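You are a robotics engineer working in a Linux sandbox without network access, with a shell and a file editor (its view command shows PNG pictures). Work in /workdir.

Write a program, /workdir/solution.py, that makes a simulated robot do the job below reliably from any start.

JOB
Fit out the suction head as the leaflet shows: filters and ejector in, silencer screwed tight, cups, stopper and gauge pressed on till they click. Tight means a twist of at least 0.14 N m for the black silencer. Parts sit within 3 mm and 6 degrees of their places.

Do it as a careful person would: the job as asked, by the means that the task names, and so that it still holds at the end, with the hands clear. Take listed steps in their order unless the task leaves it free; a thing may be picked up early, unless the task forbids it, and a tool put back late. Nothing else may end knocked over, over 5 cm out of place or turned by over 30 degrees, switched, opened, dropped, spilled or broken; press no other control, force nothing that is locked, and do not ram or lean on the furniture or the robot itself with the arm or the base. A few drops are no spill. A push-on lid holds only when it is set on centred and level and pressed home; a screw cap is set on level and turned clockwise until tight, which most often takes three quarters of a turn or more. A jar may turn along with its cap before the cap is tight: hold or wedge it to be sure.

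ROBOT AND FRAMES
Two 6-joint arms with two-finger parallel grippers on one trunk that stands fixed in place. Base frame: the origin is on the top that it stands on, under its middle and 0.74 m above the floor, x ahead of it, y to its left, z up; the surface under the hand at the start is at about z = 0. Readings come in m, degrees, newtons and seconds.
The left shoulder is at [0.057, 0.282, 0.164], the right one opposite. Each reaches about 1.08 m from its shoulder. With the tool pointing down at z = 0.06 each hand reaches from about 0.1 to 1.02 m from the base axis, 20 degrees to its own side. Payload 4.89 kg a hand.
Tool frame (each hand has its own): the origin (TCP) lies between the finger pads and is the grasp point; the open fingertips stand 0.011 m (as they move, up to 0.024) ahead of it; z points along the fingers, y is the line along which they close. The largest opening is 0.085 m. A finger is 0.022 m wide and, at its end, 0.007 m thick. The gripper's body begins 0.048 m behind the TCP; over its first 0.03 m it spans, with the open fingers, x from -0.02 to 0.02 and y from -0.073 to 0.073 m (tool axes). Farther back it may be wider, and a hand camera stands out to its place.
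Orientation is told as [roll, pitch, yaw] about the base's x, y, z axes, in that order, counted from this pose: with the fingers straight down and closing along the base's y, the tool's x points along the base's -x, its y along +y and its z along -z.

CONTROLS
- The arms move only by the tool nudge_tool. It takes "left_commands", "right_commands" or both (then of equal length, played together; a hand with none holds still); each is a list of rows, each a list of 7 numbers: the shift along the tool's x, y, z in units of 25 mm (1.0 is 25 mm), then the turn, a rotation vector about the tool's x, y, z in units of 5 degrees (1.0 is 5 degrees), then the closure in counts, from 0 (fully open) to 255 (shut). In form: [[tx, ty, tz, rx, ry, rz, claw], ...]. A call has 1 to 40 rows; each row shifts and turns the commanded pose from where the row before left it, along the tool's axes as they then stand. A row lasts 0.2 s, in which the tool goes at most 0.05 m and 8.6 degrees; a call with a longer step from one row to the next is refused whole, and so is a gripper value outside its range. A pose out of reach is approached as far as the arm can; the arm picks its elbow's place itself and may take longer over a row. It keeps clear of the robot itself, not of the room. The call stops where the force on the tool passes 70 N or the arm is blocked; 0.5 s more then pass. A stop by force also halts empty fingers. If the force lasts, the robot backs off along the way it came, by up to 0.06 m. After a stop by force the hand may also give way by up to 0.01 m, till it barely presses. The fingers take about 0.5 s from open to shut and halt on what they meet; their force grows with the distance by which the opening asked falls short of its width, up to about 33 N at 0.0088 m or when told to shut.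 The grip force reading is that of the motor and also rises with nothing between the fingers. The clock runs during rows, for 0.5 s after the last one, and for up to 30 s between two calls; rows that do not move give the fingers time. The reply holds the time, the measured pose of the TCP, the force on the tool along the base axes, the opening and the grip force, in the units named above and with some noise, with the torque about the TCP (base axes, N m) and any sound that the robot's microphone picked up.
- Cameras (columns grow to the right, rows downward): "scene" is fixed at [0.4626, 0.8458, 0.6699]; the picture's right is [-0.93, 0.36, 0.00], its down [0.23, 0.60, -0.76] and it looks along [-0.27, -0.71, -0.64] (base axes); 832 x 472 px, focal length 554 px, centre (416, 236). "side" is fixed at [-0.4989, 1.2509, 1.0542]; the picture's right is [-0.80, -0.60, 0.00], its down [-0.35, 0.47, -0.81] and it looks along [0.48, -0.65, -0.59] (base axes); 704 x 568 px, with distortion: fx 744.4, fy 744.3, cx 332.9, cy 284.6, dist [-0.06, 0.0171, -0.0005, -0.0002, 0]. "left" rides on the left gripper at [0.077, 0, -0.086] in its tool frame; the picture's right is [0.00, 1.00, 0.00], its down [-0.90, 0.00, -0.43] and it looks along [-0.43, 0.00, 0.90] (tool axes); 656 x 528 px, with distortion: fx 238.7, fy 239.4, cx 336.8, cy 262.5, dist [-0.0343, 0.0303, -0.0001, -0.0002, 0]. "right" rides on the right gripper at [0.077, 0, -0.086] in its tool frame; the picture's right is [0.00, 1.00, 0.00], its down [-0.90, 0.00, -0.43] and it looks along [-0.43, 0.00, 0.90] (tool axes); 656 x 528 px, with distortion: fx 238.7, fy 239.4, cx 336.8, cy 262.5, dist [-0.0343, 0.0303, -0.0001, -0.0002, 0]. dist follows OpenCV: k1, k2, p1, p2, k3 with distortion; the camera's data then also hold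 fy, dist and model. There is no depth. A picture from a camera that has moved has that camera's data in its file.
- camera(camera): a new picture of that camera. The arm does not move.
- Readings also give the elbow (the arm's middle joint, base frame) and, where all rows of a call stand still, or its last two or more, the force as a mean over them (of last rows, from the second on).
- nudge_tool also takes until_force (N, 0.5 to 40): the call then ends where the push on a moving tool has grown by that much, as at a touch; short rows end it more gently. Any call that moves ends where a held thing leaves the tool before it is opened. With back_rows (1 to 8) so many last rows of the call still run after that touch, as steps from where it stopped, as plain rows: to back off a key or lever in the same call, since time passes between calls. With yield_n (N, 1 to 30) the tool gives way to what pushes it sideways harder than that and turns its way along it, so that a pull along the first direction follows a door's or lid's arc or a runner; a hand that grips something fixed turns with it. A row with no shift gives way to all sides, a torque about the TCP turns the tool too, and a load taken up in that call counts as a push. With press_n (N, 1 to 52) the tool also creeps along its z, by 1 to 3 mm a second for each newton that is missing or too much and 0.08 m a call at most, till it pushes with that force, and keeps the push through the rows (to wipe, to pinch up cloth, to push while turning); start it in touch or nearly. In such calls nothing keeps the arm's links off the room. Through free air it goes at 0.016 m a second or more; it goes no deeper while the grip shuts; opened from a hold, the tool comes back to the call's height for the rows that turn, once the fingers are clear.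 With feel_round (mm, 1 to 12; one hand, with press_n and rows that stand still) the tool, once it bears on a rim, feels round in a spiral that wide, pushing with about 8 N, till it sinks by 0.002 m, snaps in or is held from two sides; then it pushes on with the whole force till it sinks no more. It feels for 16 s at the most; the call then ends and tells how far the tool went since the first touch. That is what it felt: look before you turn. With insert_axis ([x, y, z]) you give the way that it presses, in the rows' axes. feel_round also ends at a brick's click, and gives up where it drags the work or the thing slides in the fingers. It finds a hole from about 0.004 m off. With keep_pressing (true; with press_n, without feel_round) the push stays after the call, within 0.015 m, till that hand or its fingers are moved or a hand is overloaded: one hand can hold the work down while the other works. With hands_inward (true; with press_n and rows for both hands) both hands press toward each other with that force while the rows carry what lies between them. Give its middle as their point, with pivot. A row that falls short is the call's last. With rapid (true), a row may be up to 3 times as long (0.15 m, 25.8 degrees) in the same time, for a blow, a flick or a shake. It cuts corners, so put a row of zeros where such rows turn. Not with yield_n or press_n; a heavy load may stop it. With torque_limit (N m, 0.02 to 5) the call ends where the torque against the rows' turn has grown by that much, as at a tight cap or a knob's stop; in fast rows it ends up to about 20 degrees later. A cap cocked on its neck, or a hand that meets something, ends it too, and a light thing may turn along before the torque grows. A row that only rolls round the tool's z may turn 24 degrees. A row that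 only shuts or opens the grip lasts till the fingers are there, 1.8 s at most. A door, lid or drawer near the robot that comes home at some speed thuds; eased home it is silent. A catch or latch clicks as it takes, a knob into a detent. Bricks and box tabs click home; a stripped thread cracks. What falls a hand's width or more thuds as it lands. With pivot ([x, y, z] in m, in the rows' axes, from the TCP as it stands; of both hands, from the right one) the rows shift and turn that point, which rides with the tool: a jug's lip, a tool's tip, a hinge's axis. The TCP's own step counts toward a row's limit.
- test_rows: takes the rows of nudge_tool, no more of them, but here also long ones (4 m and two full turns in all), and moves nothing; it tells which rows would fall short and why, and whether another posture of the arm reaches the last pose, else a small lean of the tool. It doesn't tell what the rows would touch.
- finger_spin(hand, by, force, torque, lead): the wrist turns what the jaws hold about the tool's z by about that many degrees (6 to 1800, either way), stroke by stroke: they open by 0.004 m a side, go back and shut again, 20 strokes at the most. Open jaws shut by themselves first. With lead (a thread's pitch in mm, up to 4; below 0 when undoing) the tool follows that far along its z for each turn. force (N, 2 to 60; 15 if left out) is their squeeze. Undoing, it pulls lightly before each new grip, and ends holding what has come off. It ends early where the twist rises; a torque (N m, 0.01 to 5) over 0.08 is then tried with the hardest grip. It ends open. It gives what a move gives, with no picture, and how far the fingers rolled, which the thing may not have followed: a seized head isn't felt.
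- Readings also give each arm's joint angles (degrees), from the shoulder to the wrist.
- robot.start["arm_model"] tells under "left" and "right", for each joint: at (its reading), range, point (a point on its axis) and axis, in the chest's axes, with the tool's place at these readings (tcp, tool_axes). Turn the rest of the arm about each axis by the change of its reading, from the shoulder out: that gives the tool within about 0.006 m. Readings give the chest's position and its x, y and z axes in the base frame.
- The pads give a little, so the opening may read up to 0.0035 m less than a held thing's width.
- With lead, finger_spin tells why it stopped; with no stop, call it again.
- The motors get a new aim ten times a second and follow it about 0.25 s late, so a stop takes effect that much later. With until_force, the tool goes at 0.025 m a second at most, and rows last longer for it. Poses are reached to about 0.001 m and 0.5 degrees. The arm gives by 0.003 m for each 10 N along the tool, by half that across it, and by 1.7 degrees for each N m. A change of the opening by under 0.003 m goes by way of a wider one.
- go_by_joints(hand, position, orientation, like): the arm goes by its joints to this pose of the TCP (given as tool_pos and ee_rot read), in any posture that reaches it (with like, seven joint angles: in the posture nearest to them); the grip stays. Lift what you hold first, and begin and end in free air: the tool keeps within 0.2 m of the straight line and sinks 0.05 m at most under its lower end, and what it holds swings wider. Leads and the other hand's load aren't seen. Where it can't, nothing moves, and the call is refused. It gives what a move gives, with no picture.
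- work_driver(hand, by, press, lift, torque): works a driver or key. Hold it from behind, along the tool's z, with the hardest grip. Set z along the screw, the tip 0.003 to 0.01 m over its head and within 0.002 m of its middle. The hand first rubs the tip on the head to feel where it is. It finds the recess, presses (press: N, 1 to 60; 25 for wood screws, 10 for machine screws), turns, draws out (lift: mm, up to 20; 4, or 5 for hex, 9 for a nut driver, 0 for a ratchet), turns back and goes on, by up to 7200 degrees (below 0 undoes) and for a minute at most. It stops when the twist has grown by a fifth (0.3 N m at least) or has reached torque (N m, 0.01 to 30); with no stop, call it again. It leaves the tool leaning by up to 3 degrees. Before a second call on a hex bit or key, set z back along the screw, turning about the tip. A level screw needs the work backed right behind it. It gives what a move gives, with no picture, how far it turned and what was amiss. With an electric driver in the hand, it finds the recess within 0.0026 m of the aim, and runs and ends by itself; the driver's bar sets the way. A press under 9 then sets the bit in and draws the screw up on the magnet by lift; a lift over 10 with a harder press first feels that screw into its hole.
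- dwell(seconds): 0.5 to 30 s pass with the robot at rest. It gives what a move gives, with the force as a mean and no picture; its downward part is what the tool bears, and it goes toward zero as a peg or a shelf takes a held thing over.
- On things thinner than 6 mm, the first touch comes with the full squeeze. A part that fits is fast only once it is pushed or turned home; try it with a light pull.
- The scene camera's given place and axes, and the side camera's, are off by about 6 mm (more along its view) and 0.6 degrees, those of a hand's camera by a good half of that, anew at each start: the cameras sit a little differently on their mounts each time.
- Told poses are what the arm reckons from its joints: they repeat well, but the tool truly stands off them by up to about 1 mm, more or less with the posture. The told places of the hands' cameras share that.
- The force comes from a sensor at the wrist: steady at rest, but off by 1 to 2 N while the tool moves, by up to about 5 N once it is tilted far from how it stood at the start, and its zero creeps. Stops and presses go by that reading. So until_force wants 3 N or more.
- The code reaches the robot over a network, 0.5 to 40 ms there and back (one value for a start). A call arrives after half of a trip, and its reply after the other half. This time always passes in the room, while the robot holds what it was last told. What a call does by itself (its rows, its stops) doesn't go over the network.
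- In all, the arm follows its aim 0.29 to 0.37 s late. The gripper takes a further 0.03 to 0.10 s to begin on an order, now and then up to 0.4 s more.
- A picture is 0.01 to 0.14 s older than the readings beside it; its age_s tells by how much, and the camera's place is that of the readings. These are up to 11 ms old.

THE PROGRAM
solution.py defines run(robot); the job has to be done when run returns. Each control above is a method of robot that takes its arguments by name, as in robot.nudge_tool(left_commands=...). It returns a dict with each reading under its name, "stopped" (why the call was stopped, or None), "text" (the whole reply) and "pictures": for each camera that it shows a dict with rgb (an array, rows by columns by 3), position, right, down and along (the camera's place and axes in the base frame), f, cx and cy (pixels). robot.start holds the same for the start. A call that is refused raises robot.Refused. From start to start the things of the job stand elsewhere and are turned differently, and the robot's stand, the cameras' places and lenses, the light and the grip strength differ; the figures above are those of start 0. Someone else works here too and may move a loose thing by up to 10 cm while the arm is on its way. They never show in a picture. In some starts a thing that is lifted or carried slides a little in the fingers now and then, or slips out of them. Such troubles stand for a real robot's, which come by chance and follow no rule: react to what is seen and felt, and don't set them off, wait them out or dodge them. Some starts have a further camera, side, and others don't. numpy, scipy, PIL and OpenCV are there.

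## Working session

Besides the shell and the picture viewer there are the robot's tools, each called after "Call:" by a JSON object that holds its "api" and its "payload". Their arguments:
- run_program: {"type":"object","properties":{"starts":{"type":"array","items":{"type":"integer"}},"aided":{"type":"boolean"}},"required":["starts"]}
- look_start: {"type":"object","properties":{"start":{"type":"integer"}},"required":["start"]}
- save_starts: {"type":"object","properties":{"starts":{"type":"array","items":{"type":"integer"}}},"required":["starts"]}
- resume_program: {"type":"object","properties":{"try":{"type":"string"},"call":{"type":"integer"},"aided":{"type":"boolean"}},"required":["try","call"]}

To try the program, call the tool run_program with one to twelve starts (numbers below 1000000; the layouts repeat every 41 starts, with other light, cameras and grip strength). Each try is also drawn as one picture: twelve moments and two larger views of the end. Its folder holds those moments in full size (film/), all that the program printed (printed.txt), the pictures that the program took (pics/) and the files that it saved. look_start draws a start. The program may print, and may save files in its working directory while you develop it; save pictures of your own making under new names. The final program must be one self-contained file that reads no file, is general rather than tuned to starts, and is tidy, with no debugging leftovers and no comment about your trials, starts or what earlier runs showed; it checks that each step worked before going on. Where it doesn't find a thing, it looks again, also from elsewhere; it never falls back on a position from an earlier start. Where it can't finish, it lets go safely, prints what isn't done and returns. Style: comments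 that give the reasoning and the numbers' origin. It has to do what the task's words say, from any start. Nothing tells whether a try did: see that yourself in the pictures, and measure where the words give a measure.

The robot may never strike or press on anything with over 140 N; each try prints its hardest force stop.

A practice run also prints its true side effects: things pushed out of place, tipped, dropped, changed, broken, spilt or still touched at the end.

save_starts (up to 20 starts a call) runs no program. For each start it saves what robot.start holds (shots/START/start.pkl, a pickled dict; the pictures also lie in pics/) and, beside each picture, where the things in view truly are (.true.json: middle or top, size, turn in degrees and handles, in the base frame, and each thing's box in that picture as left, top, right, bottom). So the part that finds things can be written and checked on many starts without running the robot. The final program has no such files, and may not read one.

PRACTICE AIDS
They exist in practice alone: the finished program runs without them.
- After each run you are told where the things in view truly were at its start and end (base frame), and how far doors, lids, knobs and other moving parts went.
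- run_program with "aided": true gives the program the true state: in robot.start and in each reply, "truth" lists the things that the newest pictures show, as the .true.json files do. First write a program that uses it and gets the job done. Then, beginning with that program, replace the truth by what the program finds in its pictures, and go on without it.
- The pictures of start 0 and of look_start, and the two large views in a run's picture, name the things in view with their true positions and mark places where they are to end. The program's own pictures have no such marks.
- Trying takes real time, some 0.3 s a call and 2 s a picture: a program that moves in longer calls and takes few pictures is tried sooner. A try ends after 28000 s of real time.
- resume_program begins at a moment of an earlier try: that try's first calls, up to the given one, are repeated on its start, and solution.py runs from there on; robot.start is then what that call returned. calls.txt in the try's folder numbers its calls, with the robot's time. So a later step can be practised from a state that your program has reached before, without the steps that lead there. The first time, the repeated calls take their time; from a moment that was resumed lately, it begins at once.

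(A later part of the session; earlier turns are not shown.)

```bash
cd /workdir && cat src/c_arm.py src/d_plan.py
```

```text
# ---------------------------------------------------------------------- arms

DOWN = np.diag([-1.0, 1, -1])       # the tool's axes when its three angles read 0
JOINT_RANGE = np.array([(-170, -95, 2, -66, -170, -175), (170, 112, 164, 273, 170, 175)])
FOOT = np.array([0.06, -0.42, 0.164])       # where the right arm's first two axes meet
UPPER, FORE, ASIDE, WRIST, HAND = 0.425, 0.392, 0.134, 0.1, 0.242       # from its arm_model


class Chain:
    """An arm's kinematics, elbow up. The left arm is the right one's mirror image."""

    def __init__(self, side):
        self.mirror = np.array([1, -side, 1])

    def forward(self, joints):
        """The tool's pose, and the links as (start, end, radius)."""
        q = np.radians(joints)
        out, aside = heading(joints[0]), heading(joints[0] + 90)

        def lean(by):
            return np.sin(by) * out + np.cos(by) * UP

        elbow = FOOT + UPPER * lean(q[1])
        knuckle = elbow + FORE * lean(q[1] + q[2])
        ahead = lean(q[1] + q[2] - q[3] + np.pi / 2)
        wrist = knuckle + ASIDE * aside + WRIST * ahead
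        z = np.cos(q[4]) * aside - np.sin(q[4]) * lean(q[1] + q[2] - q[3])
        x = -ahead * np.cos(q[5]) - cross(z, ahead) * np.sin(q[5])
        # The upper arm stands 0.138 m aside; the joints' housings overhang by about their radius.
        links = [(FOOT - 0.07 * UP, FOOT + 0.065 * UP, 0.062), (FOOT, FOOT + 0.205 * aside, 0.062),
                 (FOOT + 0.138 * aside, elbow + 0.138 * aside, 0.056),
                 (elbow - 0.04 * aside, elbow + 0.205 * aside, 0.07),
                 (elbow, knuckle, 0.046), (knuckle - 0.05 * aside, knuckle + ASIDE * aside, 0.042),
                 (wrist - (WRIST + 0.055) * ahead, wrist, 0.042), (wrist - 0.055 * z, wrist + (HAND - 0.1) * z, 0.042)]
        axes = np.column_stack([x, cross(z, x), z]) * np.outer(self.mirror, self.mirror)
        return (Pose((wrist + HAND * z) * self.mirror, axes),
                [(start * self.mirror, end * self.mirror, radius) for start, end, radius in links])

    def inverse(self, pose):
        """The joint angles for a pose, or None where it is out of reach."""
        x, _, z = (pose.R * np.outer(self.mirror, self.mirror)).T
        wrist = pose.p * self.mirror - HAND * z - FOOT
        if np.hypot(*wrist[:2]) < 1.5 * ASIDE:
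            return None
        first = np.degrees(np.arctan2(wrist[1], wrist[0]) - np.arcsin(ASIDE / np.hypot(*wrist[:2])))
        out, aside = heading(first), heading(first + 90)
        ahead = unit(cross(z, aside))
        far, high = (wrist - WRIST * ahead) @ out, (wrist - WRIST * ahead)[2]
        bend = np.arccos(np.clip((far ** 2 + high ** 2 - UPPER ** 2 - FORE ** 2) / (2 * UPPER * FORE), -1, 1))
        second = np.arctan2(far, high) - np.arctan2(FORE * np.sin(bend), UPPER + FORE * np.cos(bend))
        joints = np.r_[first, np.degrees([second, bend, second + bend - np.arctan2(-ahead[2], ahead @ out),
                                          np.arccos(z @ aside), np.arctan2(-x @ cross(z, ahead), -x @ ahead)])]
        # Keep off the stops, from folding up, and from where two axes line up and the arm whirls.
        inside = (joints > JOINT_RANGE[0] + 3).all() and (joints < JOINT_RANGE[1] - 3).all()
        return joints if inside and 15 < joints[2] < 157 and 20 < joints[4] < 160 else None

    def leeway(self, joints):
        """By how much the hand keeps further than 30 mm from its own arm.

        That is about where the robot begins to refuse a pose. The forearm may be 15 mm nearer.
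        """
        pose, links = self.forward(joints)
        hand, (middles, radii) = pose.to_world(GRIPPER), balls(links[5:])
        points, radii = np.vstack([hand, middles]), np.r_[np.zeros(len(hand)), radii]
        near = min((rod(*link).distance(points) - radii).min() for link in links[:3])
        return min(near, rod(*links[4]).distance(hand).min() + 0.015) - 0.03

    def reach(self, pose):
        """Like inverse, but also None where the hand comes too near its own arm."""
        joints = self.inverse(pose)
        return joints if joints is not None and self.leeway(joints) > 0 else None

    def rooms(self, path, solids, hand):
        """The least clearance on a path, up to 0.04 m, of the links and of these points of the hand."""
        poses, links = zip(*map(self.forward, path))
        middles, radii = balls([link for posture in links for link in posture[2:]])
        points = np.vstack([pose.to_world(hand) for pose in poses])
        return np.array([(clearance(solids, middles, 0.11) - radii).min(), clearance(solids, points, 0.04).min()])

    def room(self, joints, solids, hand):
        return self.rooms([joints], solids, hand).min()

    def sweep(self, stops):
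        """Joint angles from stop to stop, close enough together for one row each."""
        path = []
        for start, end in zip(stops, stops[1:]):
            poses = [self.forward(joints)[0] for joints in np.linspace(start, end, 9)]
            count = 8 * max(row_count(a, b, ROW) for a, b in zip(poses, poses[1:]))
            path += list(np.linspace(start, end, int(count) + 2)[1:])
        return path


def balls(links):
    """Middles and radii of balls that fill the links."""
    middles, radii = [], []
    for start, end, radius in links:
        length = np.sqrt((end - start) @ (end - start))
        count = int(length / 0.04) + 1
        along = 0.6 * radius + (length - 1.2 * radius) * np.arange(count) / max(count - 1, 1)
        middles.append(start + along[:, None] * (end - start) / length)
        radii += [radius] * count
    return np.vstack(middles), np.array(radii)


ROW = 0.045     # the longest step, a tenth under the limit; 8 degrees go with it


def twist(start, end):
    """The rotation vector from one pose to another, in the first one's axes, in degrees."""
    return Rotation.from_matrix(start.R.T @ end.R).as_rotvec(degrees=True)


def row_count(start, end, step):
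    return max(np.linalg.norm(end.p - start.p) / step, np.linalg.norm(twist(start, end)) / 8 * ROW / step)


def line(start, end, step):
    count = int(row_count(start, end, step)) + 1
    spin = twist(start, end)
    return [Pose(start.p + share * (end.p - start.p), start.R @ turn(spin, share))
            for share in np.arange(1, count + 1) / count]


class Setback(Exception):
    """Something did not work this time, and may be tried again."""


class Refusal(Setback):
    """There is no way to a pose. Nothing has moved, and later plans avoid it."""


class Arm(Chain):
    """One arm. Each move starts from the measured pose, so errors do not add up."""
    WIDE = 0.085

    def __init__(self, robot, name, side):
        super().__init__(side)
        self.robot, self.name, self.side = robot, name, side
        self.camera = Camera()
        self.head = None            # the head as this arm reckons places
        self.opening = self.WIDE    # what the fingers are told; 0 is the full squeeze
        self.held = None            # the part in the fingers, in the tool's frame
        self.heard = ""
        self.refused = []           # poses that it could not get to
        self.free_height = 0.0      # to which it has to rise after a setback
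        # Beside the work and above it, and clear of the right-hand wall.
        self.rest = Pose(np.array([0.40, 0.43 * side, 0.28]), DOWN)
        self.read(robot.start)

    def read(self, reply):
        def reading(key):
            return np.array(reply[f"{self.name}_{key}"])

        self.pose = Pose(reading("tool_pos"), Rotation.from_euler("xyz", reading("ee_rot"), True).as_matrix() @ DOWN)
        self.joints = np.delete(reading("joint angles"), 2)     # the third reading is a dummy
        self.gap, self.force = float(reading("finger_gap")), reading("wrist_force")
        self.heard += str(reply.get("heard", ""))
        return reply

    def solids(self, joints, margin=0.015):
        """The arm as an obstacle. The robot keeps more distance from it than from its mast."""
        pose, links = self.forward(joints)
        return ([rod(start, end, radius + margin) for start, end, radius in links]
                + [box(pose, (-66, -85, -125), (112, 85, 35))])

    def hand(self):
        """Points on the gripper, as it is and as it will be, and on what it holds."""
        if self.held:
            return np.vstack([PALM, finger_points(self.gap), self.held.rims()])
        return np.vstack([PALM, finger_points(self.gap), finger_points(self.opening)])

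    def rows(self, poses):
        claw = 255 * (1 - self.opening / self.WIDE)
        return [[*map(float, start.to_local(end.p) / 0.025), *map(float, twist(start, end) / 5), float(claw)]
                for start, end in zip([self.pose] + poses, poses)]

    def can_follow(self, poses):
        """Ask the robot. It takes 40 rows, but long ones, so the poses are thinned out."""
        poses = poses[::-(len(poses) // 40 + 1)][::-1]
        reply = self.robot.test_rows(**{self.name + "_commands": self.rows(poses)})
        return not any("fall short" in key for key in reply)

    def follow(self, poses, **options):
        """Go through the poses; returns whether the call was stopped on the way."""
        rows = self.rows(poses)
        for first in range(0, len(rows), 40):
            reply = self.read(self.robot.nudge_tool(**{self.name + "_commands": rows[first:first + 40]}, **options))
            if reply["stopped"] or any("leant on" in key for key in reply):
                return True
        return False

    def glide(self, poses):
        """Move through free air. Two more rows at the end let the lagging arm settle."""
        if self.follow(poses + 2 * poses[-1:]) or np.linalg.norm(self.pose.p - poses[-1].p) > 0.015:
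            raise Setback(f"the {self.name} arm was stopped on its way")

    def slide(self, goal, step=0.02):
        self.glide(line(self.pose, goal, step))

    def feel(self, goal, force, step):
        """Go straight for the goal, and return whether that force was met before it."""
        return self.follow(line(self.pose, goal, step) + [goal], until_force=force)

    def set_fingers(self, opening):
        self.opening = opening
        self.follow([self.pose])

    def route(self, goal, solids):
        """A clear way to the goal, by the joints: direct, or higher up, or by way of a hub."""
        hand, end = self.hand(), self.inverse(goal)
        if end is None:
            return None
        # The way need not be clearer than its ends.
        margins = np.minimum(0.015, self.rooms([self.joints, end], solids, hand) - 2 * MM)
        leeway = min(0, self.leeway(self.joints), self.leeway(end)) - 2 * MM
        hubs = [[]] + [[Pose(np.array([x, y * self.side, z]), DOWN)]
                       for x, y, z in ((0.34, 0.2, 0.2), (0.40, 0.43, 0.28), (0.34, 0.0, 0.3))]
        for hub, rise in itertools.product(hubs, (0, 0.04, 0.1, 0.18)):
            over = [self.pose.moved(rise * UP), *hub, goal.moved(rise * UP)] if rise else hub
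            stops = [self.joints] + [self.reach(pose) for pose in over] + [end]
            if all(stop is not None for stop in stops):
                path = self.sweep(stops)
                if (self.rooms(path, solids, hand) >= margins).all() and min(map(self.leeway, path)) > leeway:
                    poses = [self.forward(joints)[0] for joints in path]
                    if self.can_follow(poses):
                        return poses
        return None

    def travel(self, goal, solids):
        """Go there by a clear way. If that is blocked after all, back off the way that it came."""
        start, poses = self.pose, self.route(goal, solids)
        if poses is None:
            self.refused.append(goal)
            raise Refusal(f"the {self.name} arm found no clear way")
        self.free_height = 0.0
        try:
            self.glide(poses)
        except Setback:
            if not self.has_lost():
                self.refused.append(goal)
                passed = int(np.argmin([row_count(self.pose, pose, ROW) for pose in poses]))
                back = ([start] + poses)[passed::-1][:6]
                self.follow(line(self.pose, back[0], ROW) + back)
            raise
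        self.free_height = goal.p[2]

    def has_lost(self):
        return self.held is not None and self.gap < self.held.kind.width / 2

    def was_refused(self, pose):
        """That also goes for the poses near it, and for the way down from it or up."""
        return any(np.linalg.norm((pose.p - other.p) * [1, 1, 0.25]) < 0.03 and np.linalg.norm(twist(pose, other)) < 20
                   for other in self.refused)


# ------------------------------------------------------------------ planning

TRAVEL_HEIGHT = 0.1     # for the lowest point in transit; the fitted silencer's top is at 0.079
PLAYS = np.array([14, 7, 4]) * MM       # how much wider than the part the fingers open; less if crowded
SHUT = 2 * MM       # the opening for pushing

# aim is "fit" or "fasten" (the goal is a port), "turn" (the part as it is to be set down),
# "free" (it is set down wherever it can be) or "shove" (the tool's pose after the push).
Plan = namedtuple("Plan", "cost arm hold play pick goal aim", defaults=[None] * 6)


@functools.lru_cache(None)
def holds(kind, lean, rough):
    """Ways to hold a part that leans so far from the fingers' line, each with its cost.

    A long line of contact keeps the part from turning between the pads. A rough hold is
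    only good enough to carry it.
    """
    axis = np.array([np.sin(np.radians(lean)), 0, -np.cos(np.radians(lean))])
    low, high = kind.grip
    along, found = np.outer(np.linspace(low - high, high - low, 41) / 2, axis), []
    for aside, depth in itertools.product((0, -4, 4, -7, 7) + (-11, 11) * rough,
                                          (-4, -1, 1.5) * rough + (3, 4.5, 6, 8, 10, 12)):
        middle = np.array([aside * MM, 0, -depth * MM])
        on_pad = (np.abs((middle + along)[:, 0]) < 10 * MM) & ((middle + along)[:, 2] < -0.5 * MM)
        contact = on_pad.mean() * (high - low)
        if contact > (3 if rough else 6) * MM:
            centre = middle + tip_reach(kind.width) * UP + (kind.length - low - high) / 2 * axis
            found.append(((max(16 * MM - contact, 0) / (8 * MM)) ** 2 + (aside / 7) ** 2, Part(kind, centre, axis)))
    return found


def stances(part, lean):
    """The tool's axes all round a part, and what their tilt costs. The pads close about level."""
    level = unit(cross(UP, part.axis)) if abs(part.axis[2]) < 0.999 else across(part.axis)
    frame = np.column_stack([cross(part.axis, level), level, -part.axis])
    axes = frame @ turn(-UP, np.arange(0, 360, 15)[:, None]) @ turn(Y, lean)
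    tilts = np.degrees(np.arccos(np.clip(-axes[:, 2, 2], -1, 1)))
    usable = (tilts < 62) & (np.abs(axes[:, 2, 1]) < 0.55)
    return axes[usable], ((tilts / 35) ** 2 + 15 * axes[:, 2, 1] ** 2)[usable]


def lifted(pose, by):
    """The pose raised along the pads' faces, so that they slide past the part."""
    way = UP - pose.R[:, 1] * pose.R[2, 1]
    return pose.moved(way * by / way[2])


def hover(pose, part):
    """The pose above this one at which the fingers and the part are at travelling height."""
    return lifted(pose, TRAVEL_HEIGHT - min(part.rims()[:, 2].min(), pose.p[2] - 0.02))


def aligned(pose, hold, goal):
    """The pose, changed as little as will do to bring the held part onto its goal."""
    axes = Rotation.align_vectors([goal.axis], [pose.R @ hold.axis])[0].as_matrix() @ pose.R
    return Pose(goal.centre - axes @ hold.centre, axes)


def crowding(room, wanted):
    """The cost of having less room than wanted."""
    return np.where(room > wanted / 10, 3 * (1 - np.minimum(room / wanted, 1)) ** 2, np.inf)


class Site:
    """A place at which a part is picked or put, and what it costs each arm to stand there.

    Obstacles rise from the bench, so a gripper that is clear down there is clear straight above.
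    wanted is the room that the fingers should have, and slack what may be added to it.
    """

    def __init__(self, part, solids, others, wanted, slack):
        self.part, self.solids, self.others, self.wanted, self.slack = part, solids, others, wanted, slack
        self.stances, self.postures, self.crowdings = {}, {}, {}

    def hemmed(self, shifts):
        """How near the part comes, shifted by each of these, to anything but what it rests on."""
        skin = self.part.skin()
        beside = [solid for solid in self.solids if solid.bounds[1, 2] > skin[:, 2].min() + 3 * MM
                  and solid.distance(self.part.centre) < 0.13]
        return functools.reduce(np.minimum, (solid.distance(skin + shifts[:, None]).min(1) for solid in beside),
                                np.full(len(shifts), 0.02))

    def around(self, lean):
        if lean not in self.stances:
            self.stances[lean] = stances(self.part, lean)
        return self.stances[lean]

    def posture(self, arm, pose):
        """The cost of the arm's links, from down at the part to travelling height."""
        above = hover(pose, self.part)
        path = [arm.inverse(pose), arm.inverse(above)]
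        if path[0] is None or path[1] is None or arm.was_refused(pose) or min(map(arm.leeway, path)) < 0:
            return np.inf
        solids = self.solids + self.others[arm]
        room = min(arm.room(path[0], solids, -0.1 * UP[None]), arm.room(path[1], solids, PALM))
        # An unwound wrist and a short reach make for short ways and small errors.
        return (crowding(room, 0.04) * (1 if room > 0.015 else np.inf) + 0.3 * (path[0][5] / 150) ** 2
                + np.linalg.norm(pose.p - FOOT * arm.mirror) ** 2)

    def crowded(self, hold, play, axes):
        """For each of the tool's axes, the cost of what stands near the fingers and the palm."""
        key = (*hold.centre, *hold.axis, play)
        if key not in self.crowdings:
            places, costs = self.part.centre - axes @ hold.centre, np.zeros(len(axes))
            shut, wide = finger_points(hold.kind.width), finger_points(hold.kind.width + play)
            for points, wanted, rise in ((shut, self.wanted, 0), (PALM, 0.015, 0), (wide, self.wanted, 0),
                                         (wide, self.wanted, 0.02)):
                free = np.isfinite(costs) & (np.abs(axes[:, 2, 1]) > 0.1 if rise else True)
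                if free.any():
                    poses = [lifted(Pose(*pose), rise) for pose in zip(places[free], axes[free])]
                    room = clearance(self.solids, np.array([pose.to_world(points) for pose in poses]), wanted)
                    costs[free] = np.maximum(costs[free], crowding(room.min(1) + self.slack, wanted))
            self.crowdings[key] = costs
        return self.crowdings[key]

    def best(self, hold, play, arm, limit=np.inf):
        """The least cost of this hold here and the tool's pose for it, if that is under the limit."""
        lean, best = round(np.degrees(np.arctan2(hold.axis[0], -hold.axis[2])), 1), (np.inf, None)
        axes, costs = self.around(lean)
        if any(cost + self.postures.get((arm, lean, i), 0) < limit for i, cost in enumerate(costs)):
            costs = costs + self.crowded(hold, play, axes)
            for i in np.argsort(costs):
                if costs[i] + 0.1 < limit:      # the links cost at least that
                    pose = Pose(self.part.centre - axes[i] @ hold.centre, axes[i])
                    # Holds differ by too little to matter to the links, so those are checked once.
                    if (arm, lean, i) not in self.postures:
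                        self.postures[arm, lean, i] = self.posture(arm, pose)
                    if costs[i] + self.postures[arm, lean, i] < limit:
                        best = limit, _ = costs[i] + self.postures[arm, lean, i], pose
        return best


def plan_move(source, target, arms, centred=False, rough=False, limit=np.inf):
    """The cheapest way under the limit to take a part from one site to another in one grip, or None.

    arms gives each arm's own cost. Holds are tried in the order of the least they can cost.
    A centred hold has the part on the tool's axis.
    """
    options = []
    for lean in [0] if centred else range(-180, 180, 15):
        tilts = [site.around(lean)[1] for site in (source, target)]
        if len(tilts[0]) and len(tilts[1]):
            options += [(cost + tilts[0].min() + tilts[1].min(), cost, tilts[1].min(), hold)
                        for cost, hold in holds(source.part.kind, lean, rough) if not (centred and hold.centre[0])]
    best = Plan(limit)
    for least, cost, put_tilt, hold in sorted(options, key=lambda option: option[0]):
        if least + 1 > best.cost:       # the links and the crowding hardly ever cost less than 1
            break
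        for arm, (extra, play) in itertools.product(arms, enumerate(PLAYS[:2 + rough])):
            total = cost + extra + arms[arm]
            pick_cost, pick = source.best(hold, play, arm, best.cost - total - put_tilt)
            if pick:
                total += pick_cost + target.best(hold, min(play, PLAYS[1]), arm, best.cost - total - pick_cost)[0]
                if total < best.cost:
                    best = Plan(total, arm, hold, play, pick, target.part, "turn")
    return best if best.arm else None


def plan_shove(site, arms):
    """A push with the shut fingers that brings a part out into the open, or None.

    They are set down behind it or, where there is no room for that, on top of it to drag it.
    """
    part, skin, options = site.part, site.part.skin(), []
    fingers, lengths = finger_points(SHUT), np.arange(0, 0.081, 0.004)
    bottom, top = skin[:, 2].min(), skin[:, 2].max()
    for degrees in range(0, 360, 15):
        way, side = heading(degrees), heading(degrees + 90)
        rooms = site.hemmed(np.outer(lengths, way))
        passable = (np.minimum.accumulate(rooms) > min(rooms[0], 0) - 0.5 * MM) & (lengths > 0.015)
        costs = np.where(passable, (0.02 - rooms) / (4 * MM) + lengths / 0.04, np.inf)
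        for yaw, pitch, shift in itertools.product(range(0, 360, 90), (0, -25, 25), (0, -6 * MM, 6 * MM)):
            axes = turn(UP, degrees + yaw) @ turn(Y, pitch) @ DOWN
            blade = fingers @ axes.T
            tip = blade[blade[:, 2] < blade[:, 2].min() + 0.1 * MM].mean(0)
            cost = costs.min() + abs(pitch) / 25 + abs(shift) / 0.012
            for height in np.arange(bottom + 3 * MM, top - 3 * MM, 4 * MM):
                front = ((blade - tip) @ way)[blade[:, 2] - tip[2] < top - height].max()
                back = ((part.centre - skin) @ way)[skin[:, 2] > height].max()
                place = part.centre * [1, 1, 0] + height * UP - (front + back + 3 * MM) * way + shift * side
                options.append((cost + height / top, Pose(place - tip, axes), (lengths[costs.argmin()] + 3 * MM) * way))
            # The arm's give turns 1.5 mm into some 5 N.
            place = skin[skin[:, 2] > top - MM].mean(0) - 1.5 * MM * UP + 3 * MM * way + shift * side
            options.append((cost + 4, Pose(place - tip, axes), lengths[costs.argmin()] * way))
    for cost, start, push in sorted(options, key=lambda option: option[0]):
        way = np.linspace(0 * push, push, 9)[:, None]
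        if np.isfinite(cost) and all(clearance(site.solids, start.to_world(points) + way, 0.01).min() > room
                                     for points, room in ((fingers, 2 * MM), (PALM, 6 * MM))):
            for arm in sorted(arms, key=arms.get):
                if np.isfinite(site.posture(arm, start) + site.posture(arm, start.moved(push))):
                    return Plan(cost, arm, pick=start, goal=start.moved(push), aim="shove")
    return None
```

```bash
cd /workdir && cat src/e_bench.py
```

```text
# Ways for the camera to look, in the tool's axes: along the fingers, 28 degrees towards them,
# and as far to each side. Any two are about 30 degrees apart and clear of the open fingers.
SIGHTS = unit(np.array([(0, 0, 1), (-0.47, 0, 0.88), (-0.2, 0.47, 0.86), (-0.2, -0.47, 0.86)]))


class Bench:
    """What is known of the bench, and the planning that needs it."""
    CREDIBLE = 0.25     # parts fit by 0.3 to 0.9 and shadows seldom by this much
    AWKWARD = 11        # a plan that costs more has next to no room or hold

    def __init__(self, arms):
        self.arms = arms
        self.head = None
        self.screens = []       # tall things: walls, leaflet and bin
        self.supports = []      # what parts may lie on: head and trays
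        self.loose = []         # parts seen and hunches, the best fitting first
        self.fitted = {}        # by kind and port

    def bounds(self):
        """The corners of the bench top, which reaches 0.65 m to each side of the head."""
        return np.array([0.02, self.head.p[1] - 0.64]), self.head.p[:2] + [0.43, 0.64]

    def seat(self, kind, port, head):
        return resting(kind, head.to_world([*PORTS[port, :2], kind.seat]))

    def open_ports(self, kind):
        return [port for port in dict(STEPS)[kind] if (kind, port) not in self.fitted]

    def port_under(self, part):
        """The open port in which the part stands, though perhaps not yet home; or None."""
        for port in self.open_ports(part.kind):
            off = part.centre - self.seat(part.kind, port, self.head).centre
            if np.hypot(*off[:2]) < 3 * MM and abs(off[2]) < 7 * MM and angle(part.axis, UP) < 12:
                return port
        return None

    def note(self, parts):
        """Take in parts just seen. A credible one takes the place of what was known there."""
        for new in sorted(parts, key=lambda part: part.fit):
            there = [old for old in self.loose if (new.contains(old.centre) or old.contains(new.centre))
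                     and (new.kind is old.kind or new.fit > old.fit + 0.15)]
            if new.fit > self.CREDIBLE or not there:
                self.loose = [old for old in self.loose if not any(old is part for part in there)] + [new]
        self.loose.sort(key=lambda part: -part.fit)

    def forget(self, part):
        self.loose = [other for other in self.loose if other is not part]

    def solids(self, without=None):
        parts = [part for part in self.loose if part.fit > self.CREDIBLE and self.open_ports(part.kind)
                 and not (without and without.contains(part.centre))]
        return (TRUNK + self.screens + self.supports
                + [solid for part in parts + list(self.fitted.values()) for solid in part.solids()])

    def other(self, arm):
        return self.arms[1 - self.arms.index(arm)]

    def parked(self, arm):
        """The other arm, where it rests while this one works."""
        other = self.other(arm)
        return other.solids(other.inverse(other.rest))

    def viewpoints(self, arm, spot, distance, like):
        """Two clear poses from which the arm's camera sees the spot, or None.

        Best are those at about that distance, with the tool upright and turned like these axes.
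        """
        solids, hand = self.solids() + self.parked(arm), np.vstack([PALM, finger_points(arm.WIDE)])
        screens = [solid for solid in solids if solid.distance(spot) > 3 * MM]
        options = []
        for yaw, pitch, extra in itertools.product(range(0, 360, 30), (0, 25, -20, 45), (0, 0.03, 0.08)):
            axes = turn(UP, yaw) @ turn(Y, pitch) @ DOWN
            options.append((abs(pitch) / 20 + angle(axes[:, 1], like[:, 1]) / 120 + extra / 0.04, axes, distance + extra))
        for strict, (_, axes, far) in itertools.product((True, False), sorted(options, key=lambda option: option[0])):
            poses = []
            for way in SIGHTS @ axes.T:
                pose = Pose(spot - far * way - axes @ LENS, axes)
                hidden = clearance(screens, spot - np.outer(np.arange(0.015, far, 0.006), way), 0.01).min() < 3 * MM
                if way[2] < -0.6 and not (strict and hidden) and not arm.was_refused(pose):
                    joints = arm.reach(pose)
                    if joints is not None and arm.room(joints, solids, hand) > 0.02:
                        poses.append(pose)
                if len(poses) == 2:
                    return poses
        return None

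    def site(self, part, without, slack=0.0):
        """The fingers want less room at a port, whose place is known better than a loose part's."""
        wanted = 7 * MM if self.port_under(part) is None else 4 * MM
        return Site(part, self.solids(without), {arm: self.parked(arm) for arm in self.arms}, wanted, slack)

    def plan_fitting(self, part, arms, origin=None, limit=np.inf):
        """The best way to a free port, or None. A silencer is held on the axis that it turns about."""
        source, best = self.site(part, origin or part), None
        for port in self.open_ports(part.kind):
            if limit > 5:       # anything cheaper is good enough
                target = self.site(self.seat(part.kind, port, self.head), origin or part)
                plan = plan_move(source, target, arms, part.kind.fixing == "screw", limit=limit)
                if plan:
                    best, limit = plan._replace(goal=port, aim="fit"), plan.cost
        return best

    def free_spots(self, near, without):
        """A few places on the bare bench with room to work in, the nearest first."""
        spots = grid(np.arange(0.2, 0.5, 0.02), np.arange(-0.5, 0.5, 0.02), [0])
        room = np.min([solid.distance(spots + 2 * MM * UP) for solid in self.solids(without)], axis=0)
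        costs = np.linalg.norm(spots - near, axis=1) + 8 * np.maximum(0.06 - room, 0)
        costs += 3 * np.maximum(0.3 - np.hypot(spots[:, 0] - FOOT[0], np.abs(spots[:, 1]) + FOOT[1]), 0)
        costs[(room < 0.03) | (np.abs(spots[:, 1] - self.head.p[1]) > 0.58)] = np.inf
        for _ in range(5):
            if np.isfinite(costs.min()):
                spot = spots[costs.argmin()]
                costs[np.linalg.norm(spots - spot, axis=1) < 0.08] = np.inf
                yield spot

    def plan_turning(self, part, arms):
        """A way to set the part down elsewhere, standing or else lying, from where it can go on."""
        source, anyone = self.site(part, part), dict.fromkeys(self.arms, 0)
        if not plan_move(source, source, arms):
            return None
        spots, headings = list(self.free_spots(part.centre, part)), ring(1, 8)
        lying = [tilted(way, min(part.kind.rests, key=lambda tilt: abs(tilt - 90))) for way in headings]
        if part.axis[2] < -0.5:
            # Upside down: let go just over the bench and well past its balance, it falls on its side.
            plans = (plan_move(source, self.site(resting(part.kind, spot + 5 * MM * UP, tilted(way, 115)), part), arms)
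                     for spot, way in itertools.product(spots, headings))
            return next(filter(None, plans), None)
        for axes in ([UP], lying):
            for spot, axis in itertools.product(spots, axes):
                target = self.site(resting(part.kind, spot, axis), part)
                plan = plan_move(source, target, arms)
                if plan and (self.plan_fitting(target.part, anyone, part) if axis is UP
                             else self.goes_on(target, part)):
                    return plan
        return None

    def goes_on(self, site, origin):
        """Whether a part that lies at this site can be stood up, on the spot or on its port."""
        anyone, part = dict.fromkeys(self.arms, 0), site.part
        standing = self.site(resting(part.kind, part.centre * [1, 1, 0]), origin)
        return bool(plan_move(site, standing, anyone, limit=self.AWKWARD)
                    or self.plan_fitting(part, anyone, origin, self.AWKWARD))

    def plan(self, part, arms, stubborn):
        """What to do with a part: fit it or, where that is awkward or impossible, better how it lies.

        A stubborn part has been tried for in vain, so it is pushed to another place first.
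        """
        kind, port, site = part.kind, self.port_under(part), self.site(part, part)
        if port is not None and kind.fixing != "drop":
            # It may be fast already, so it is not pulled out but pressed or turned where it is.
            site = self.site(self.seat(kind, port, self.head).moved((part.at(0)[2] - kind.seat) * UP), part)
            plan = plan_move(site, site, arms, kind.fixing == "screw")
            return plan and plan._replace(goal=port, aim="fasten")
        shove = stubborn and port is None and plan_shove(site, arms)
        best = shove or self.plan_fitting(part, arms)
        if shove or best and best.cost < self.AWKWARD:
            return best
        detour = self.plan_turning(part, arms)
        if detour and (not best or detour.cost < best.cost - 1):
            best = detour
        if not best or site.hemmed(0 * UP[None])[0] < 0.015:
            rough = plan_move(site, site, arms, rough=True, limit=best.cost - 3 if best else np.inf)
            best = rough._replace(aim="free") if rough else best
        return best or plan_shove(site, arms)
```

```bash
cd /workdir && cat src/f_job.py
```

```text
# ------------------------------------------------------------------- the job

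# Survey poses for the left hand, mirrored for the right: x, y, z and pitch. Between them they
# see all of the bench twice, and they stay above and before anything that stands on it.
SURVEY = ((0.40, 0.43, 0.28, 0), (0.37, 0.44, 0.24, 25), (0.50, 0.38, 0.30, 0), (0.42, 0.15, 0.26, 0),
          (0.25, 0.12, 0.26, 0), (0.33, 0.30, 0.24, 20))
# Calibration poses: yaw, shift along the head, and height. Opposite yaws tell the camera's offset
# from the head's place, the shifts its roll from the head's yaw, the heights its tilt.
CALIBRATION = ((-90, 0.06, 0.13), (-90, -0.06, 0.19), (0, -0.06, 0.19), (0, 0.06, 0.13),
               (90, 0.06, 0.19), (90, -0.06, 0.13), (180, -0.06, 0.13), (180, 0.06, 0.19))
CLOSE, FAR = 0.16, 0.27         # the camera's distance to judge a part, and to search
GIVE = 0.3 * MM                 # how far the arm yields to each newton


class Stuck(Exception):
    """The job cannot be finished."""


def count_at(spots, part):
    return sum(np.linalg.norm(part.centre - spot) < 0.015 for spot in spots)


def persist(action, *arguments):
    """For an action that plans and goes: where a pose is refused, the next plan avoids it."""
    for _ in range(7):
        with contextlib.suppress(Refusal):
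            return action(*arguments)
    return action(*arguments)


class Job:
    def __init__(self, robot):
        self.robot = robot
        self.arms = [Arm(robot, "left", 1), Arm(robot, "right", -1)]
        self.bench = Bench(self.arms)
        self.active = self.arms[0]
        self.lost = None            # where a part was last, before it was moved or fell
        self.unsearched = []        # where to look next for a missing part
        self.sweeps = 0             # how often the bench has been searched in this step
        self.unseen = []            # where a close look did not show the part, in this step
        self.tried = []             # where a part was seen but not yet lifted, in this step

    # Moving and looking

    def go(self, arm, pose):
        """One arm works at a time, while the other rests."""
        other = self.bench.other(arm)
        if np.linalg.norm(other.pose.p - other.rest.p) > 0.02:
            self.active = other
            other.travel(other.rest, self.bench.solids() + arm.solids(arm.joints))
        self.active = arm
        arm.travel(pose, self.bench.solids() + other.solids(other.joints))

    def picture(self, arm):
        other = self.bench.other(arm)
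        return View(self.robot.camera(camera=arm.name)["pictures"][arm.name], arm.camera, arm.pose, arm.gap,
                    TRUNK + arm.solids(arm.joints, 0)[:4] + other.solids(other.joints, 0),
                    () if arm.held else self.bench.screens)

    def pictures(self, arm, poses):
        """From as many of the poses as the arm can get to."""
        views = []
        for pose in poses:
            try:
                self.go(arm, pose)
                views.append(self.picture(arm))
            except Setback:
                self.recover()
        return views

    def look_at(self, spot, distance, first, like=DOWN):
        for arm in 3 * [first] + 2 * [self.bench.other(first)]:
            poses = self.bench.viewpoints(arm, spot, distance, like)
            if poses:
                arm.opening = arm.WIDE
                views = self.pictures(arm, poses)
                if len(views) == 2:
                    return views
        raise Setback("there is no place to look from")

    def scan(self, views, spot, span, kinds=KINDS):
        """Bring the list of parts up to date round the spot; returns those seen."""
        bench, (low, high) = self.bench, self.bench.bounds()
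        for part in bench.loose:
            # One that does not show where it should has gone, never was there, or is just hidden.
            middle = part.centre[None]
            if any(view.sees(middle)[0] > 0.9 and np.linalg.norm(part.centre - spot) < 1.5 * span
                   and max(vote([view], colour, middle)[0] for colour in part.kind.pieces) < 0.1 for view in views):
                bench.forget(part)
                bench.note([part._replace(fit=HUNCH)])
        seats = [bench.seat(kind, port, self.head_for(views)) for kind in kinds for port in bench.open_ports(kind)]
        parts = [seated(views, seat) for seat in seats if np.abs(seat.centre - spot).max() < span]
        parts = [part for part in parts if part.fit > 0.45 and bench.port_under(part) is not None]
        return parts + find_parts(views, kinds, bench.supports, np.maximum(spot[:2] - span, low),
                                  np.minimum(spot[:2] + span, high), parts + list(bench.fitted.values()), 0.55)

    def head_for(self, views):
        return next(arm.head for arm in self.arms if arm.camera is views[0].camera)

    # Getting to know the bench

    def survey(self):
        bench, views = self.bench, []
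        for arm in self.arms:
            # The hands start over the leaflet: back and up first, then aside.
            arm.slide(Pose(np.array([arm.pose.p[0] - 0.1, arm.pose.p[1], 0.36]), DOWN), ROW)
            arm.travel(arm.rest, TRUNK)
        for shift in np.array([(0, 0, 0), (-0.03, -0.06, -0.02)]):
            for arm in self.arms:
                views += self.pictures(arm, [Pose(([x, y, z] + shift) * [1, arm.side, 1], turn(Y, pitch) @ DOWN)
                                             for x, y, z, pitch in SURVEY])
            bench.head = find_head(views)
            if bench.head:
                break
        else:
            raise Stuck("the suction head is not in sight")
        self.map_furniture(views)
        for arm in self.arms:
            views += self.calibrate(arm)
        bench.head = arm.head
        self.map_furniture(views)
        bench.supports += find_trays(views, bench.head)
        bench.note(find_parts(views, KINDS, bench.supports, *bench.bounds(), [], 0.5))

    def map_furniture(self, views):
        """Each thing found is masked in the pictures, since its colours would mislead."""
        bench = self.bench
        bench.screens, bench.supports = [], head_solids(bench.head)
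        for find in (lambda: wall_solids(bench.head), lambda: find_leaflet(views, bench.head), lambda: find_bin(views)):
            bench.screens += find()
            for view in views:
                view.aim(bench.screens)

    def calibrate(self, arm):
        views = []
        for offset in (0.05, 0.08):     # the camera is 0.077 m behind the fingers
            poses = [Pose(self.bench.head.p + offset * heading(yaw) + [0, shift, height], turn(UP, yaw) @ DOWN)
                     for yaw, shift, height in CALIBRATION]
            poses = [pose for pose in poses if arm.reach(pose) is not None]
            views += self.pictures(arm, sorted(poses, key=lambda pose: arm.inverse(pose)[5]))
            arm.head = calibrate(arm.camera, views, self.bench.head)
            if arm.head:
                return views
        raise Stuck(f"the {arm.name} camera cannot make out the head's bores")

    # Finding a part

    def plan_sweep(self, near):
        """Cover the bench in cells that one look takes in, outward from this place."""
        low, high = self.bench.bounds()
        spots = grid(np.linspace(low[0] + 0.11, high[0] - 0.1, 3), np.linspace(low[1] + 0.11, high[1] - 0.11, 6), [0.015])
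        self.unsearched = sorted(spots[clearance(self.bench.screens + TRUNK, spots, 0.01) > 0],
                                 key=lambda spot: np.linalg.norm(spot - near))
        self.sweeps += 1

    def nearer(self, spot):
        """The arm on that side of the bench; in the middle, the one at work."""
        return self.active if abs(spot[1]) < 0.12 else self.arms[int(spot[1] < 0)]

    def failures_at(self, part):
        return 2 * count_at(self.unseen, part) + count_at(self.tried, part)

    def search(self, spot):
        """Look over the bench round a spot. Each sweep looks from another side."""
        try:
            views = self.look_at(spot, FAR, self.nearer(spot), turn(UP, 90 * self.sweeps) @ DOWN)
        except Setback:
            return
        self.bench.note(self.scan(views, spot, 0.14))

    def candidate(self, kind):
        """The part to go for next, searching if none is known."""
        def cost(part):
            """Sure parts first, and of those the lying ones, while the head is still open."""
            return (self.failures_at(part) + 6 * max(0.45 - part.fit, 0) + 0.3 * (part.axis[2] > 0.7)
                    + np.linalg.norm(part.centre - self.active.pose.p))

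        if self.lost is not None:
            self.search(self.lost * [1, 1, 0] + 0.015 * UP)
        while True:
            # What keeps failing has to wait till the bench has been searched for others.
            patience = 4 * (1 + self.sweeps - bool(self.unsearched))
            parts = [part for part in self.bench.loose if part.kind is kind and self.failures_at(part) < patience]
            near, self.lost = self.active.pose.p if self.lost is None else self.lost, None
            if parts:
                return min(parts, key=cost)
            if self.unsearched:
                self.search(self.unsearched.pop(0))
            elif self.sweeps < 3:
                self.plan_sweep(near)
            else:
                raise Stuck(f"no further {kind.name} is to be found")

    def inspect(self, kind):
        """A part of this kind as seen from close by just now."""
        bench = self.bench
        while True:
            part = self.candidate(kind)
            site, failures = bench.site(part, part, 2 * MM), self.failures_at(part)
            rough = plan_move(site, site, {arm: 0.3 * (arm is not self.active) for arm in self.arms})
            arm, like = (rough.arm, rough.pick.R) if rough else (self.nearer(part.centre), DOWN)
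            self.unseen.append(part.centre)
            # Each further look at the same place is from another side.
            views = self.look_at(part.centre, CLOSE, arm, turn(UP, 50 * failures) @ like)
            bench.forget(part)
            bench.note([seen for seen in self.scan(views, part.centre, 0.06) if seen.fit > bench.CREDIBLE])
            for seen in sorted(bench.loose, key=lambda seen: np.linalg.norm(seen.centre - part.centre)):
                if seen.kind is kind and np.linalg.norm(seen.centre - part.centre) < 0.03:
                    bench.forget(seen)
                    if bench.port_under(seen) is None:
                        seen = identify(kind, views, seen.centre, bench.supports)
                    if seen.fit > bench.CREDIBLE:
                        bench.note([seen])
                    # A doubtful fit is taken only when the part has shown no better from other sides.
                    if seen.fit > max(bench.CREDIBLE, 0.32 - 0.03 * failures):
                        self.unseen.pop()
                        return seen
            if part.fit > 0.4:      # it has been moved, and will not be far
                self.lost = part.centre

    # Handling it

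    def approach(self, part):
        """Plan what to do with the part, and bring the fingers over it."""
        costs = {arm: 1.5 * (arm is not self.active) for arm in self.arms}
        plan = self.bench.plan(part, costs, count_at(self.tried, part) > 2)
        if plan is None:
            raise Setback(f"there is no way to get at that {part.kind.name}")
        arm, lower, above = plan.arm, lifted(plan.pick, 0.05), hover(plan.pick, part)
        arm.opening = SHUT if plan.aim == "shove" else part.kind.width + plan.play
        joints = arm.inverse(lower)
        clear = joints is not None and arm.room(joints, self.bench.solids(), arm.hand()) > 0.015
        self.go(arm, lower if clear else above)
        arm.free_height = above.p[2]
        return plan

    def descend(self, arm, pose):
        """Feel down to the pose. Should the part not be had from there, the next try differs."""
        arm.refused.append(pose)
        touched = arm.feel(pose, 5, 0.005)
        if np.linalg.norm(arm.pose.p - pose.p) > 3 * MM:
            raise Setback("the fingers could not get down to the part")
        return touched

    def shove(self, part, plan):
        arm = plan.arm
        self.descend(arm, plan.pick)
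        arm.feel(plan.goal, 10, 0.003)
        self.bench.forget(part)
        self.lost = part.centre + arm.pose.p - plan.pick.p
        arm.slide(hover(arm.pose, part))

    def grip(self, part, plan):
        arm, kind = plan.arm, part.kind
        if self.descend(arm, plan.pick):
            arm.slide(lifted(arm.pose, 3 * MM))
        arm.set_fingers(0)
        if abs(arm.gap - kind.width) > 0.2 * kind.width + 2 * MM:
            raise Setback(f"the fingers did not close on the {kind.name}")
        # The pads centre the part and square it up.
        seen = part.to_local(arm.pose)
        arm.held = Part(kind, seen.centre * [1, 0, 1], unit(seen.axis * [1, 0, 1]))
        arm.refused.pop()
        self.bench.forget(part)

    def check_hold(self, arm):
        """See whether the part has slid or turned between the pads.

        Only a clear picture of another pose overrules the old one. A thin part lies too deep in
        the pads' shade for that, and has to find its way by feel.
        """
        if arm.held.kind.width < 14 * MM:
            return
        held, view = arm.held.to_world(arm.pose), self.picture(arm)
        outlines = Outlines(held.kind, [view], held.centre, 12 * MM)
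        starts = [Part(held.kind, held.centre - drop * UP, turn(arm.pose.R[:, 1], lean) @ held.axis)
                  for drop in (0, 5 * MM) for lean in (0, -15, 15)]
        parts, scores = outlines.fit(starts, np.array([1, 0.3, 2]) * MM, (10, 1), np.r_[COARSE[3:], FINE], arm.pose)
        seen = outlines.rated(parts[scores.argmax()])
        if seen.fit > 0.45 and scores.max() > 1.15 * outlines.fit([held], 0.4 * MM, 1, FINE, arm.pose)[1][0]:
            seen = seen.to_local(arm.pose)
            arm.held = Part(held.kind, seen.centre * [1, 0, 1], unit(seen.axis * [1, 0, 1]))

    def bring(self, arm, goal):
        """Carry the part over its goal, and return the pose that puts it there."""
        # The hold is never quite as planned, and fingers that touch down a little early do no harm.
        pose = self.bench.site(goal, None, 2.5 * MM).best(arm.held, PLAYS[1], arm)[1]
        if pose is None:
            raise Setback(f"the {goal.kind.name} cannot be put there as it is held")
        self.go(arm, hover(pose, goal))
        self.check_hold(arm)
        return aligned(pose, arm.held, goal)

    def let_go(self, arm, zero):
        """Take the load off first, or the fingers would jump forward as they open."""
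        part = arm.held.to_world(arm.pose)
        if arm.force[2] > zero + 2:
            arm.follow([arm.pose.moved((arm.force[2] - zero - 1) * GIVE * UP)])
        arm.held = None
        arm.set_fingers(arm.gap + PLAYS[1])
        arm.slide(hover(arm.pose, part))

    def set_down(self, arm, goal):
        pose = persist(self.bring, arm, goal)
        arm.slide(pose.moved(0.025 * UP))
        zero = arm.force[2]
        arm.feel(pose.moved(0.006 * UP), 3, 0.004) or arm.feel(pose.moved(-6 * MM * UP), 3, 0.0015)
        self.bench.note([goal._replace(fit=1.0)])
        self.let_go(arm, zero)

    def put_aside(self, arm):
        """Set the held part down in the open: standing if possible, else lying, else as it is held."""
        bench = self.bench
        spots = list(bench.free_spots(arm.pose.p * [1, 1, 0], None))
        for axis, spot in itertools.product([UP, X, Y, -X, -Y, arm.pose.R @ arm.held.axis], spots):
            goal = resting(arm.held.kind, spot, axis)
            if bench.site(goal, None, 2.5 * MM).best(arm.held, PLAYS[1], arm)[1]:
                return self.set_down(arm, goal)
        raise Setback(f"there is no place for the {arm.held.kind.name}")

    def insert(self, arm, port):
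        """Lower the part into its port, feeling round for the way in if it meets the rim."""
        kind = arm.held.kind
        pose = persist(self.bring, arm, self.bench.seat(kind, port, arm.head))
        if kind.fixing == "screw" and (angle(arm.held.axis, -UP) > 4 or abs(arm.held.centre[0]) > 3 * MM):
            raise Setback("the silencer has slid off the fingers' axis")
        inside = max([kind.seat + kind.rim] + [part.at(part.kind.length)[2]
                                               for (_, at), part in self.bench.fitted.items() if at == port])
        arm.slide(pose.moved((inside - kind.seat + 7 * MM) * UP))
        zero, arm.heard = arm.force[2], ""

        def entered():
            """A thread begins 5 mm over the seat and a catch lower; a rim is 11 mm over it or more."""
            return arm.pose.p[2] < pose.p[2] + 7 * MM or "snap" in arm.heard

        arm.feel(pose.moved(-3 * MM * UP), 4, 0.002)
        for width in (4, 6):
            if not entered():
                arm.follow([arm.pose] * 5, press_n=12, feel_round=width, insert_axis=list(map(float, -arm.pose.R[2])))
        if not entered():
            raise Setback(f"the {kind.name} did not find its way in")
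        self.fasten(arm, pose, zero)

    def fasten(self, arm, pose, zero):
        """Press or screw home what is held in its port, and let go. pose is the tool's once it is home."""
        kind = arm.held.kind
        if kind.fixing == "screw":
            return self.screw(arm, pose)
        for force in (15, 25) if kind.fixing == "click" else ():        # a catch takes at 4 to 8 N
            if "snap" not in arm.heard:
                arm.feel(arm.pose.moved((pose.p[2] - arm.pose.p[2] - (force + 15) * GIVE) * UP), force, 0.001)
        if kind.fixing == "click" and "snap" not in arm.heard:
            # It may have clicked before, unheard. Then it holds against a light pull.
            if not arm.feel(arm.pose.moved(10 * MM * UP), 4, 0.001):
                raise Setback(f"the {kind.name} does not click")
        self.let_go(arm, zero)

    def screw(self, arm, pose):
        """Turn the silencer till it is tight: 0.2 N m leaves a margin over the 0.14 asked for."""
        held, arm.held, tight, rolled = arm.held, None, False, 0
        for _ in range(4):      # three turns of its 1.5 mm thread bring it home
            if not tight:
                reply = arm.read(self.robot.finger_spin(hand=arm.name, by=720, force=20, torque=0.2, lead=1.5))
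                tight = "torque asked for" in (reply["stopped"] or "")
                rolled += reply.get("fingers rolled", 0)
        arm.opening = arm.gap
        if tight and rolled < 360 and arm.pose.p[2] > pose.p[2] + 2 * MM:
            arm.read(self.robot.finger_spin(hand=arm.name, by=-720, force=30, lead=-1.5))
            arm.set_fingers(0)
            arm.held = held
            raise Setback("the silencer has jammed high on its thread")
        arm.slide(hover(arm.pose, held.to_world(pose)))
        if not tight:
            self.bench.note([held.to_world(pose)._replace(fit=1.0)])
            raise Setback("the silencer does not get tight")

    def sits(self, views, kind, port):
        """Whether the pictures show the part down in its place, to 2.5 mm and 5 degrees."""
        seat = self.bench.seat(kind, port, self.head_for(views))
        seen = seated(views, seat)
        if kind.fixing == "drop":       # nothing was felt to take hold, and it might lie across the port
            rival = identify(kind, views, seat.centre, self.bench.supports)
            if rival.fit > seen.fit and self.bench.port_under(rival) != port:
                return False
        return seen.fit > 0.3 and angle(seen.axis, UP) < 5 and np.linalg.norm(seen.centre - seat.centre) < 2.5 * MM

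    def confirm(self, kind, port, views):
        """Enter the part as fitted if these views, or else two more, show it so."""
        bench, seat = self.bench, self.bench.seat(kind, port, self.bench.head)
        if not (views and self.sits(views, kind, port)):
            bench.fitted[kind, port] = seat         # as an obstacle
            try:
                views = self.look_at(seat.centre, CLOSE, self.active, self.active.pose.R)
            finally:
                del bench.fitted[kind, port]
            if not self.sits(views, kind, port):
                seen = [part for part in self.scan(views, seat.centre, 0.08, [kind]) if part.fit > bench.CREDIBLE]
                bench.note(seen)
                self.lost = None if seen else seat.centre
                raise Setback(f"the {kind.name} does not sit in its place")
        bench.fitted[kind, port] = seat
        bench.loose = [part for part in bench.loose if not seat.contains(part.centre)]

    def fit_one(self, kind):
        """Fit a part of this kind, or bring one a step nearer to that."""
        part = self.inspect(kind)
        port = self.bench.port_under(part)
        self.tried.append(part.centre)
        if port is not None and kind.fixing == "drop" and count_at(self.tried, part) < 2:
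            return self.confirm(kind, port, [])
        plan = persist(self.approach, part)
        arm = plan.arm
        if plan.aim == "shove":
            return self.shove(part, plan)
        self.grip(part, plan)
        if plan.aim == "fasten":
            arm.heard = ""
            self.fasten(arm, aligned(arm.pose, arm.held, self.bench.seat(kind, port, arm.head)), arm.force[2])
        else:
            arm.slide(hover(plan.pick, part))
            self.tried = [spot for spot in self.tried if not count_at([spot], part)]
            if plan.aim != "fit":
                return self.set_down(arm, plan.goal) if plan.aim == "turn" else self.put_aside(arm)
            self.insert(arm, plan.goal)
        self.confirm(kind, plan.goal, [] if kind.fixing == "drop" else [self.picture(arm)])

    def recover(self):
        """Bring the working hand back to free air, empty."""
        arm = self.active
        if arm.has_lost():
            arm.held, self.lost = None, arm.pose.p
        if not arm.held and not arm.opening:
            arm.set_fingers(min(arm.gap + PLAYS[1], arm.WIDE))
        if arm.pose.p[2] < arm.free_height - 2 * MM:
            arm.feel(lifted(arm.pose, arm.free_height - arm.pose.p[2]), 20, 0.005)
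        if arm.held:
            self.put_aside(arm)

    def attempt(self, action, *arguments):
        """Do it; after a setback, get ready to go on."""
        try:
            return action(*arguments)
        except Setback as setback:
            print(f"Setback: {setback}.")
        for _ in range(3):
            try:
                return self.recover()
            except Setback as setback:
                print(f"Setback: {setback}.")

    def do_steps(self):
        for kind, ports in STEPS:
            self.unsearched, self.sweeps, self.unseen, self.tried = [], 0, [], []
            for arm in self.arms:
                arm.refused = []
            for _ in range(3 * len(ports) + 10):
                if self.bench.open_ports(kind):
                    self.attempt(self.fit_one, kind)
            if self.bench.open_ports(kind):
                raise Stuck(f"a {kind.name} could not be fitted")

    def review(self):
        """Look at all that shows on the head once more: a later step may have upset it."""
        bench = self.bench
        for ports in ((END_PORT, PLAIN_PORT, BRASS_PORT), (3, 4, 5, 6, 7, 8)):
            middle = bench.head.to_world([*PORTS[list(ports), :2].mean(0), 0.06])
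            views = self.look_at(middle, CLOSE + 0.03, self.active)
            for kind, port in list(bench.fitted):
                if port in ports and kind.fixing != "drop":
                    self.attempt(self.confirm, kind, port, views)

    def work(self):
        self.survey()
        self.do_steps()
        self.attempt(self.review)
        self.do_steps()

    def finish(self):
        self.attempt(self.recover)
        self.attempt(self.go, self.active, self.active.rest)
        left = [f"{len(self.bench.open_ports(kind))} x {kind.name}" for kind in KINDS if self.bench.open_ports(kind)]
        print("Not done: " + ", ".join(left) + "." if left else "Done: all parts are fitted.")


def run(robot):
    job = Job(robot)
    try:
        job.work()
    except (Stuck, Setback, robot.Refused) as reason:
        print(f"Giving up: {reason}.")
    job.finish()
```

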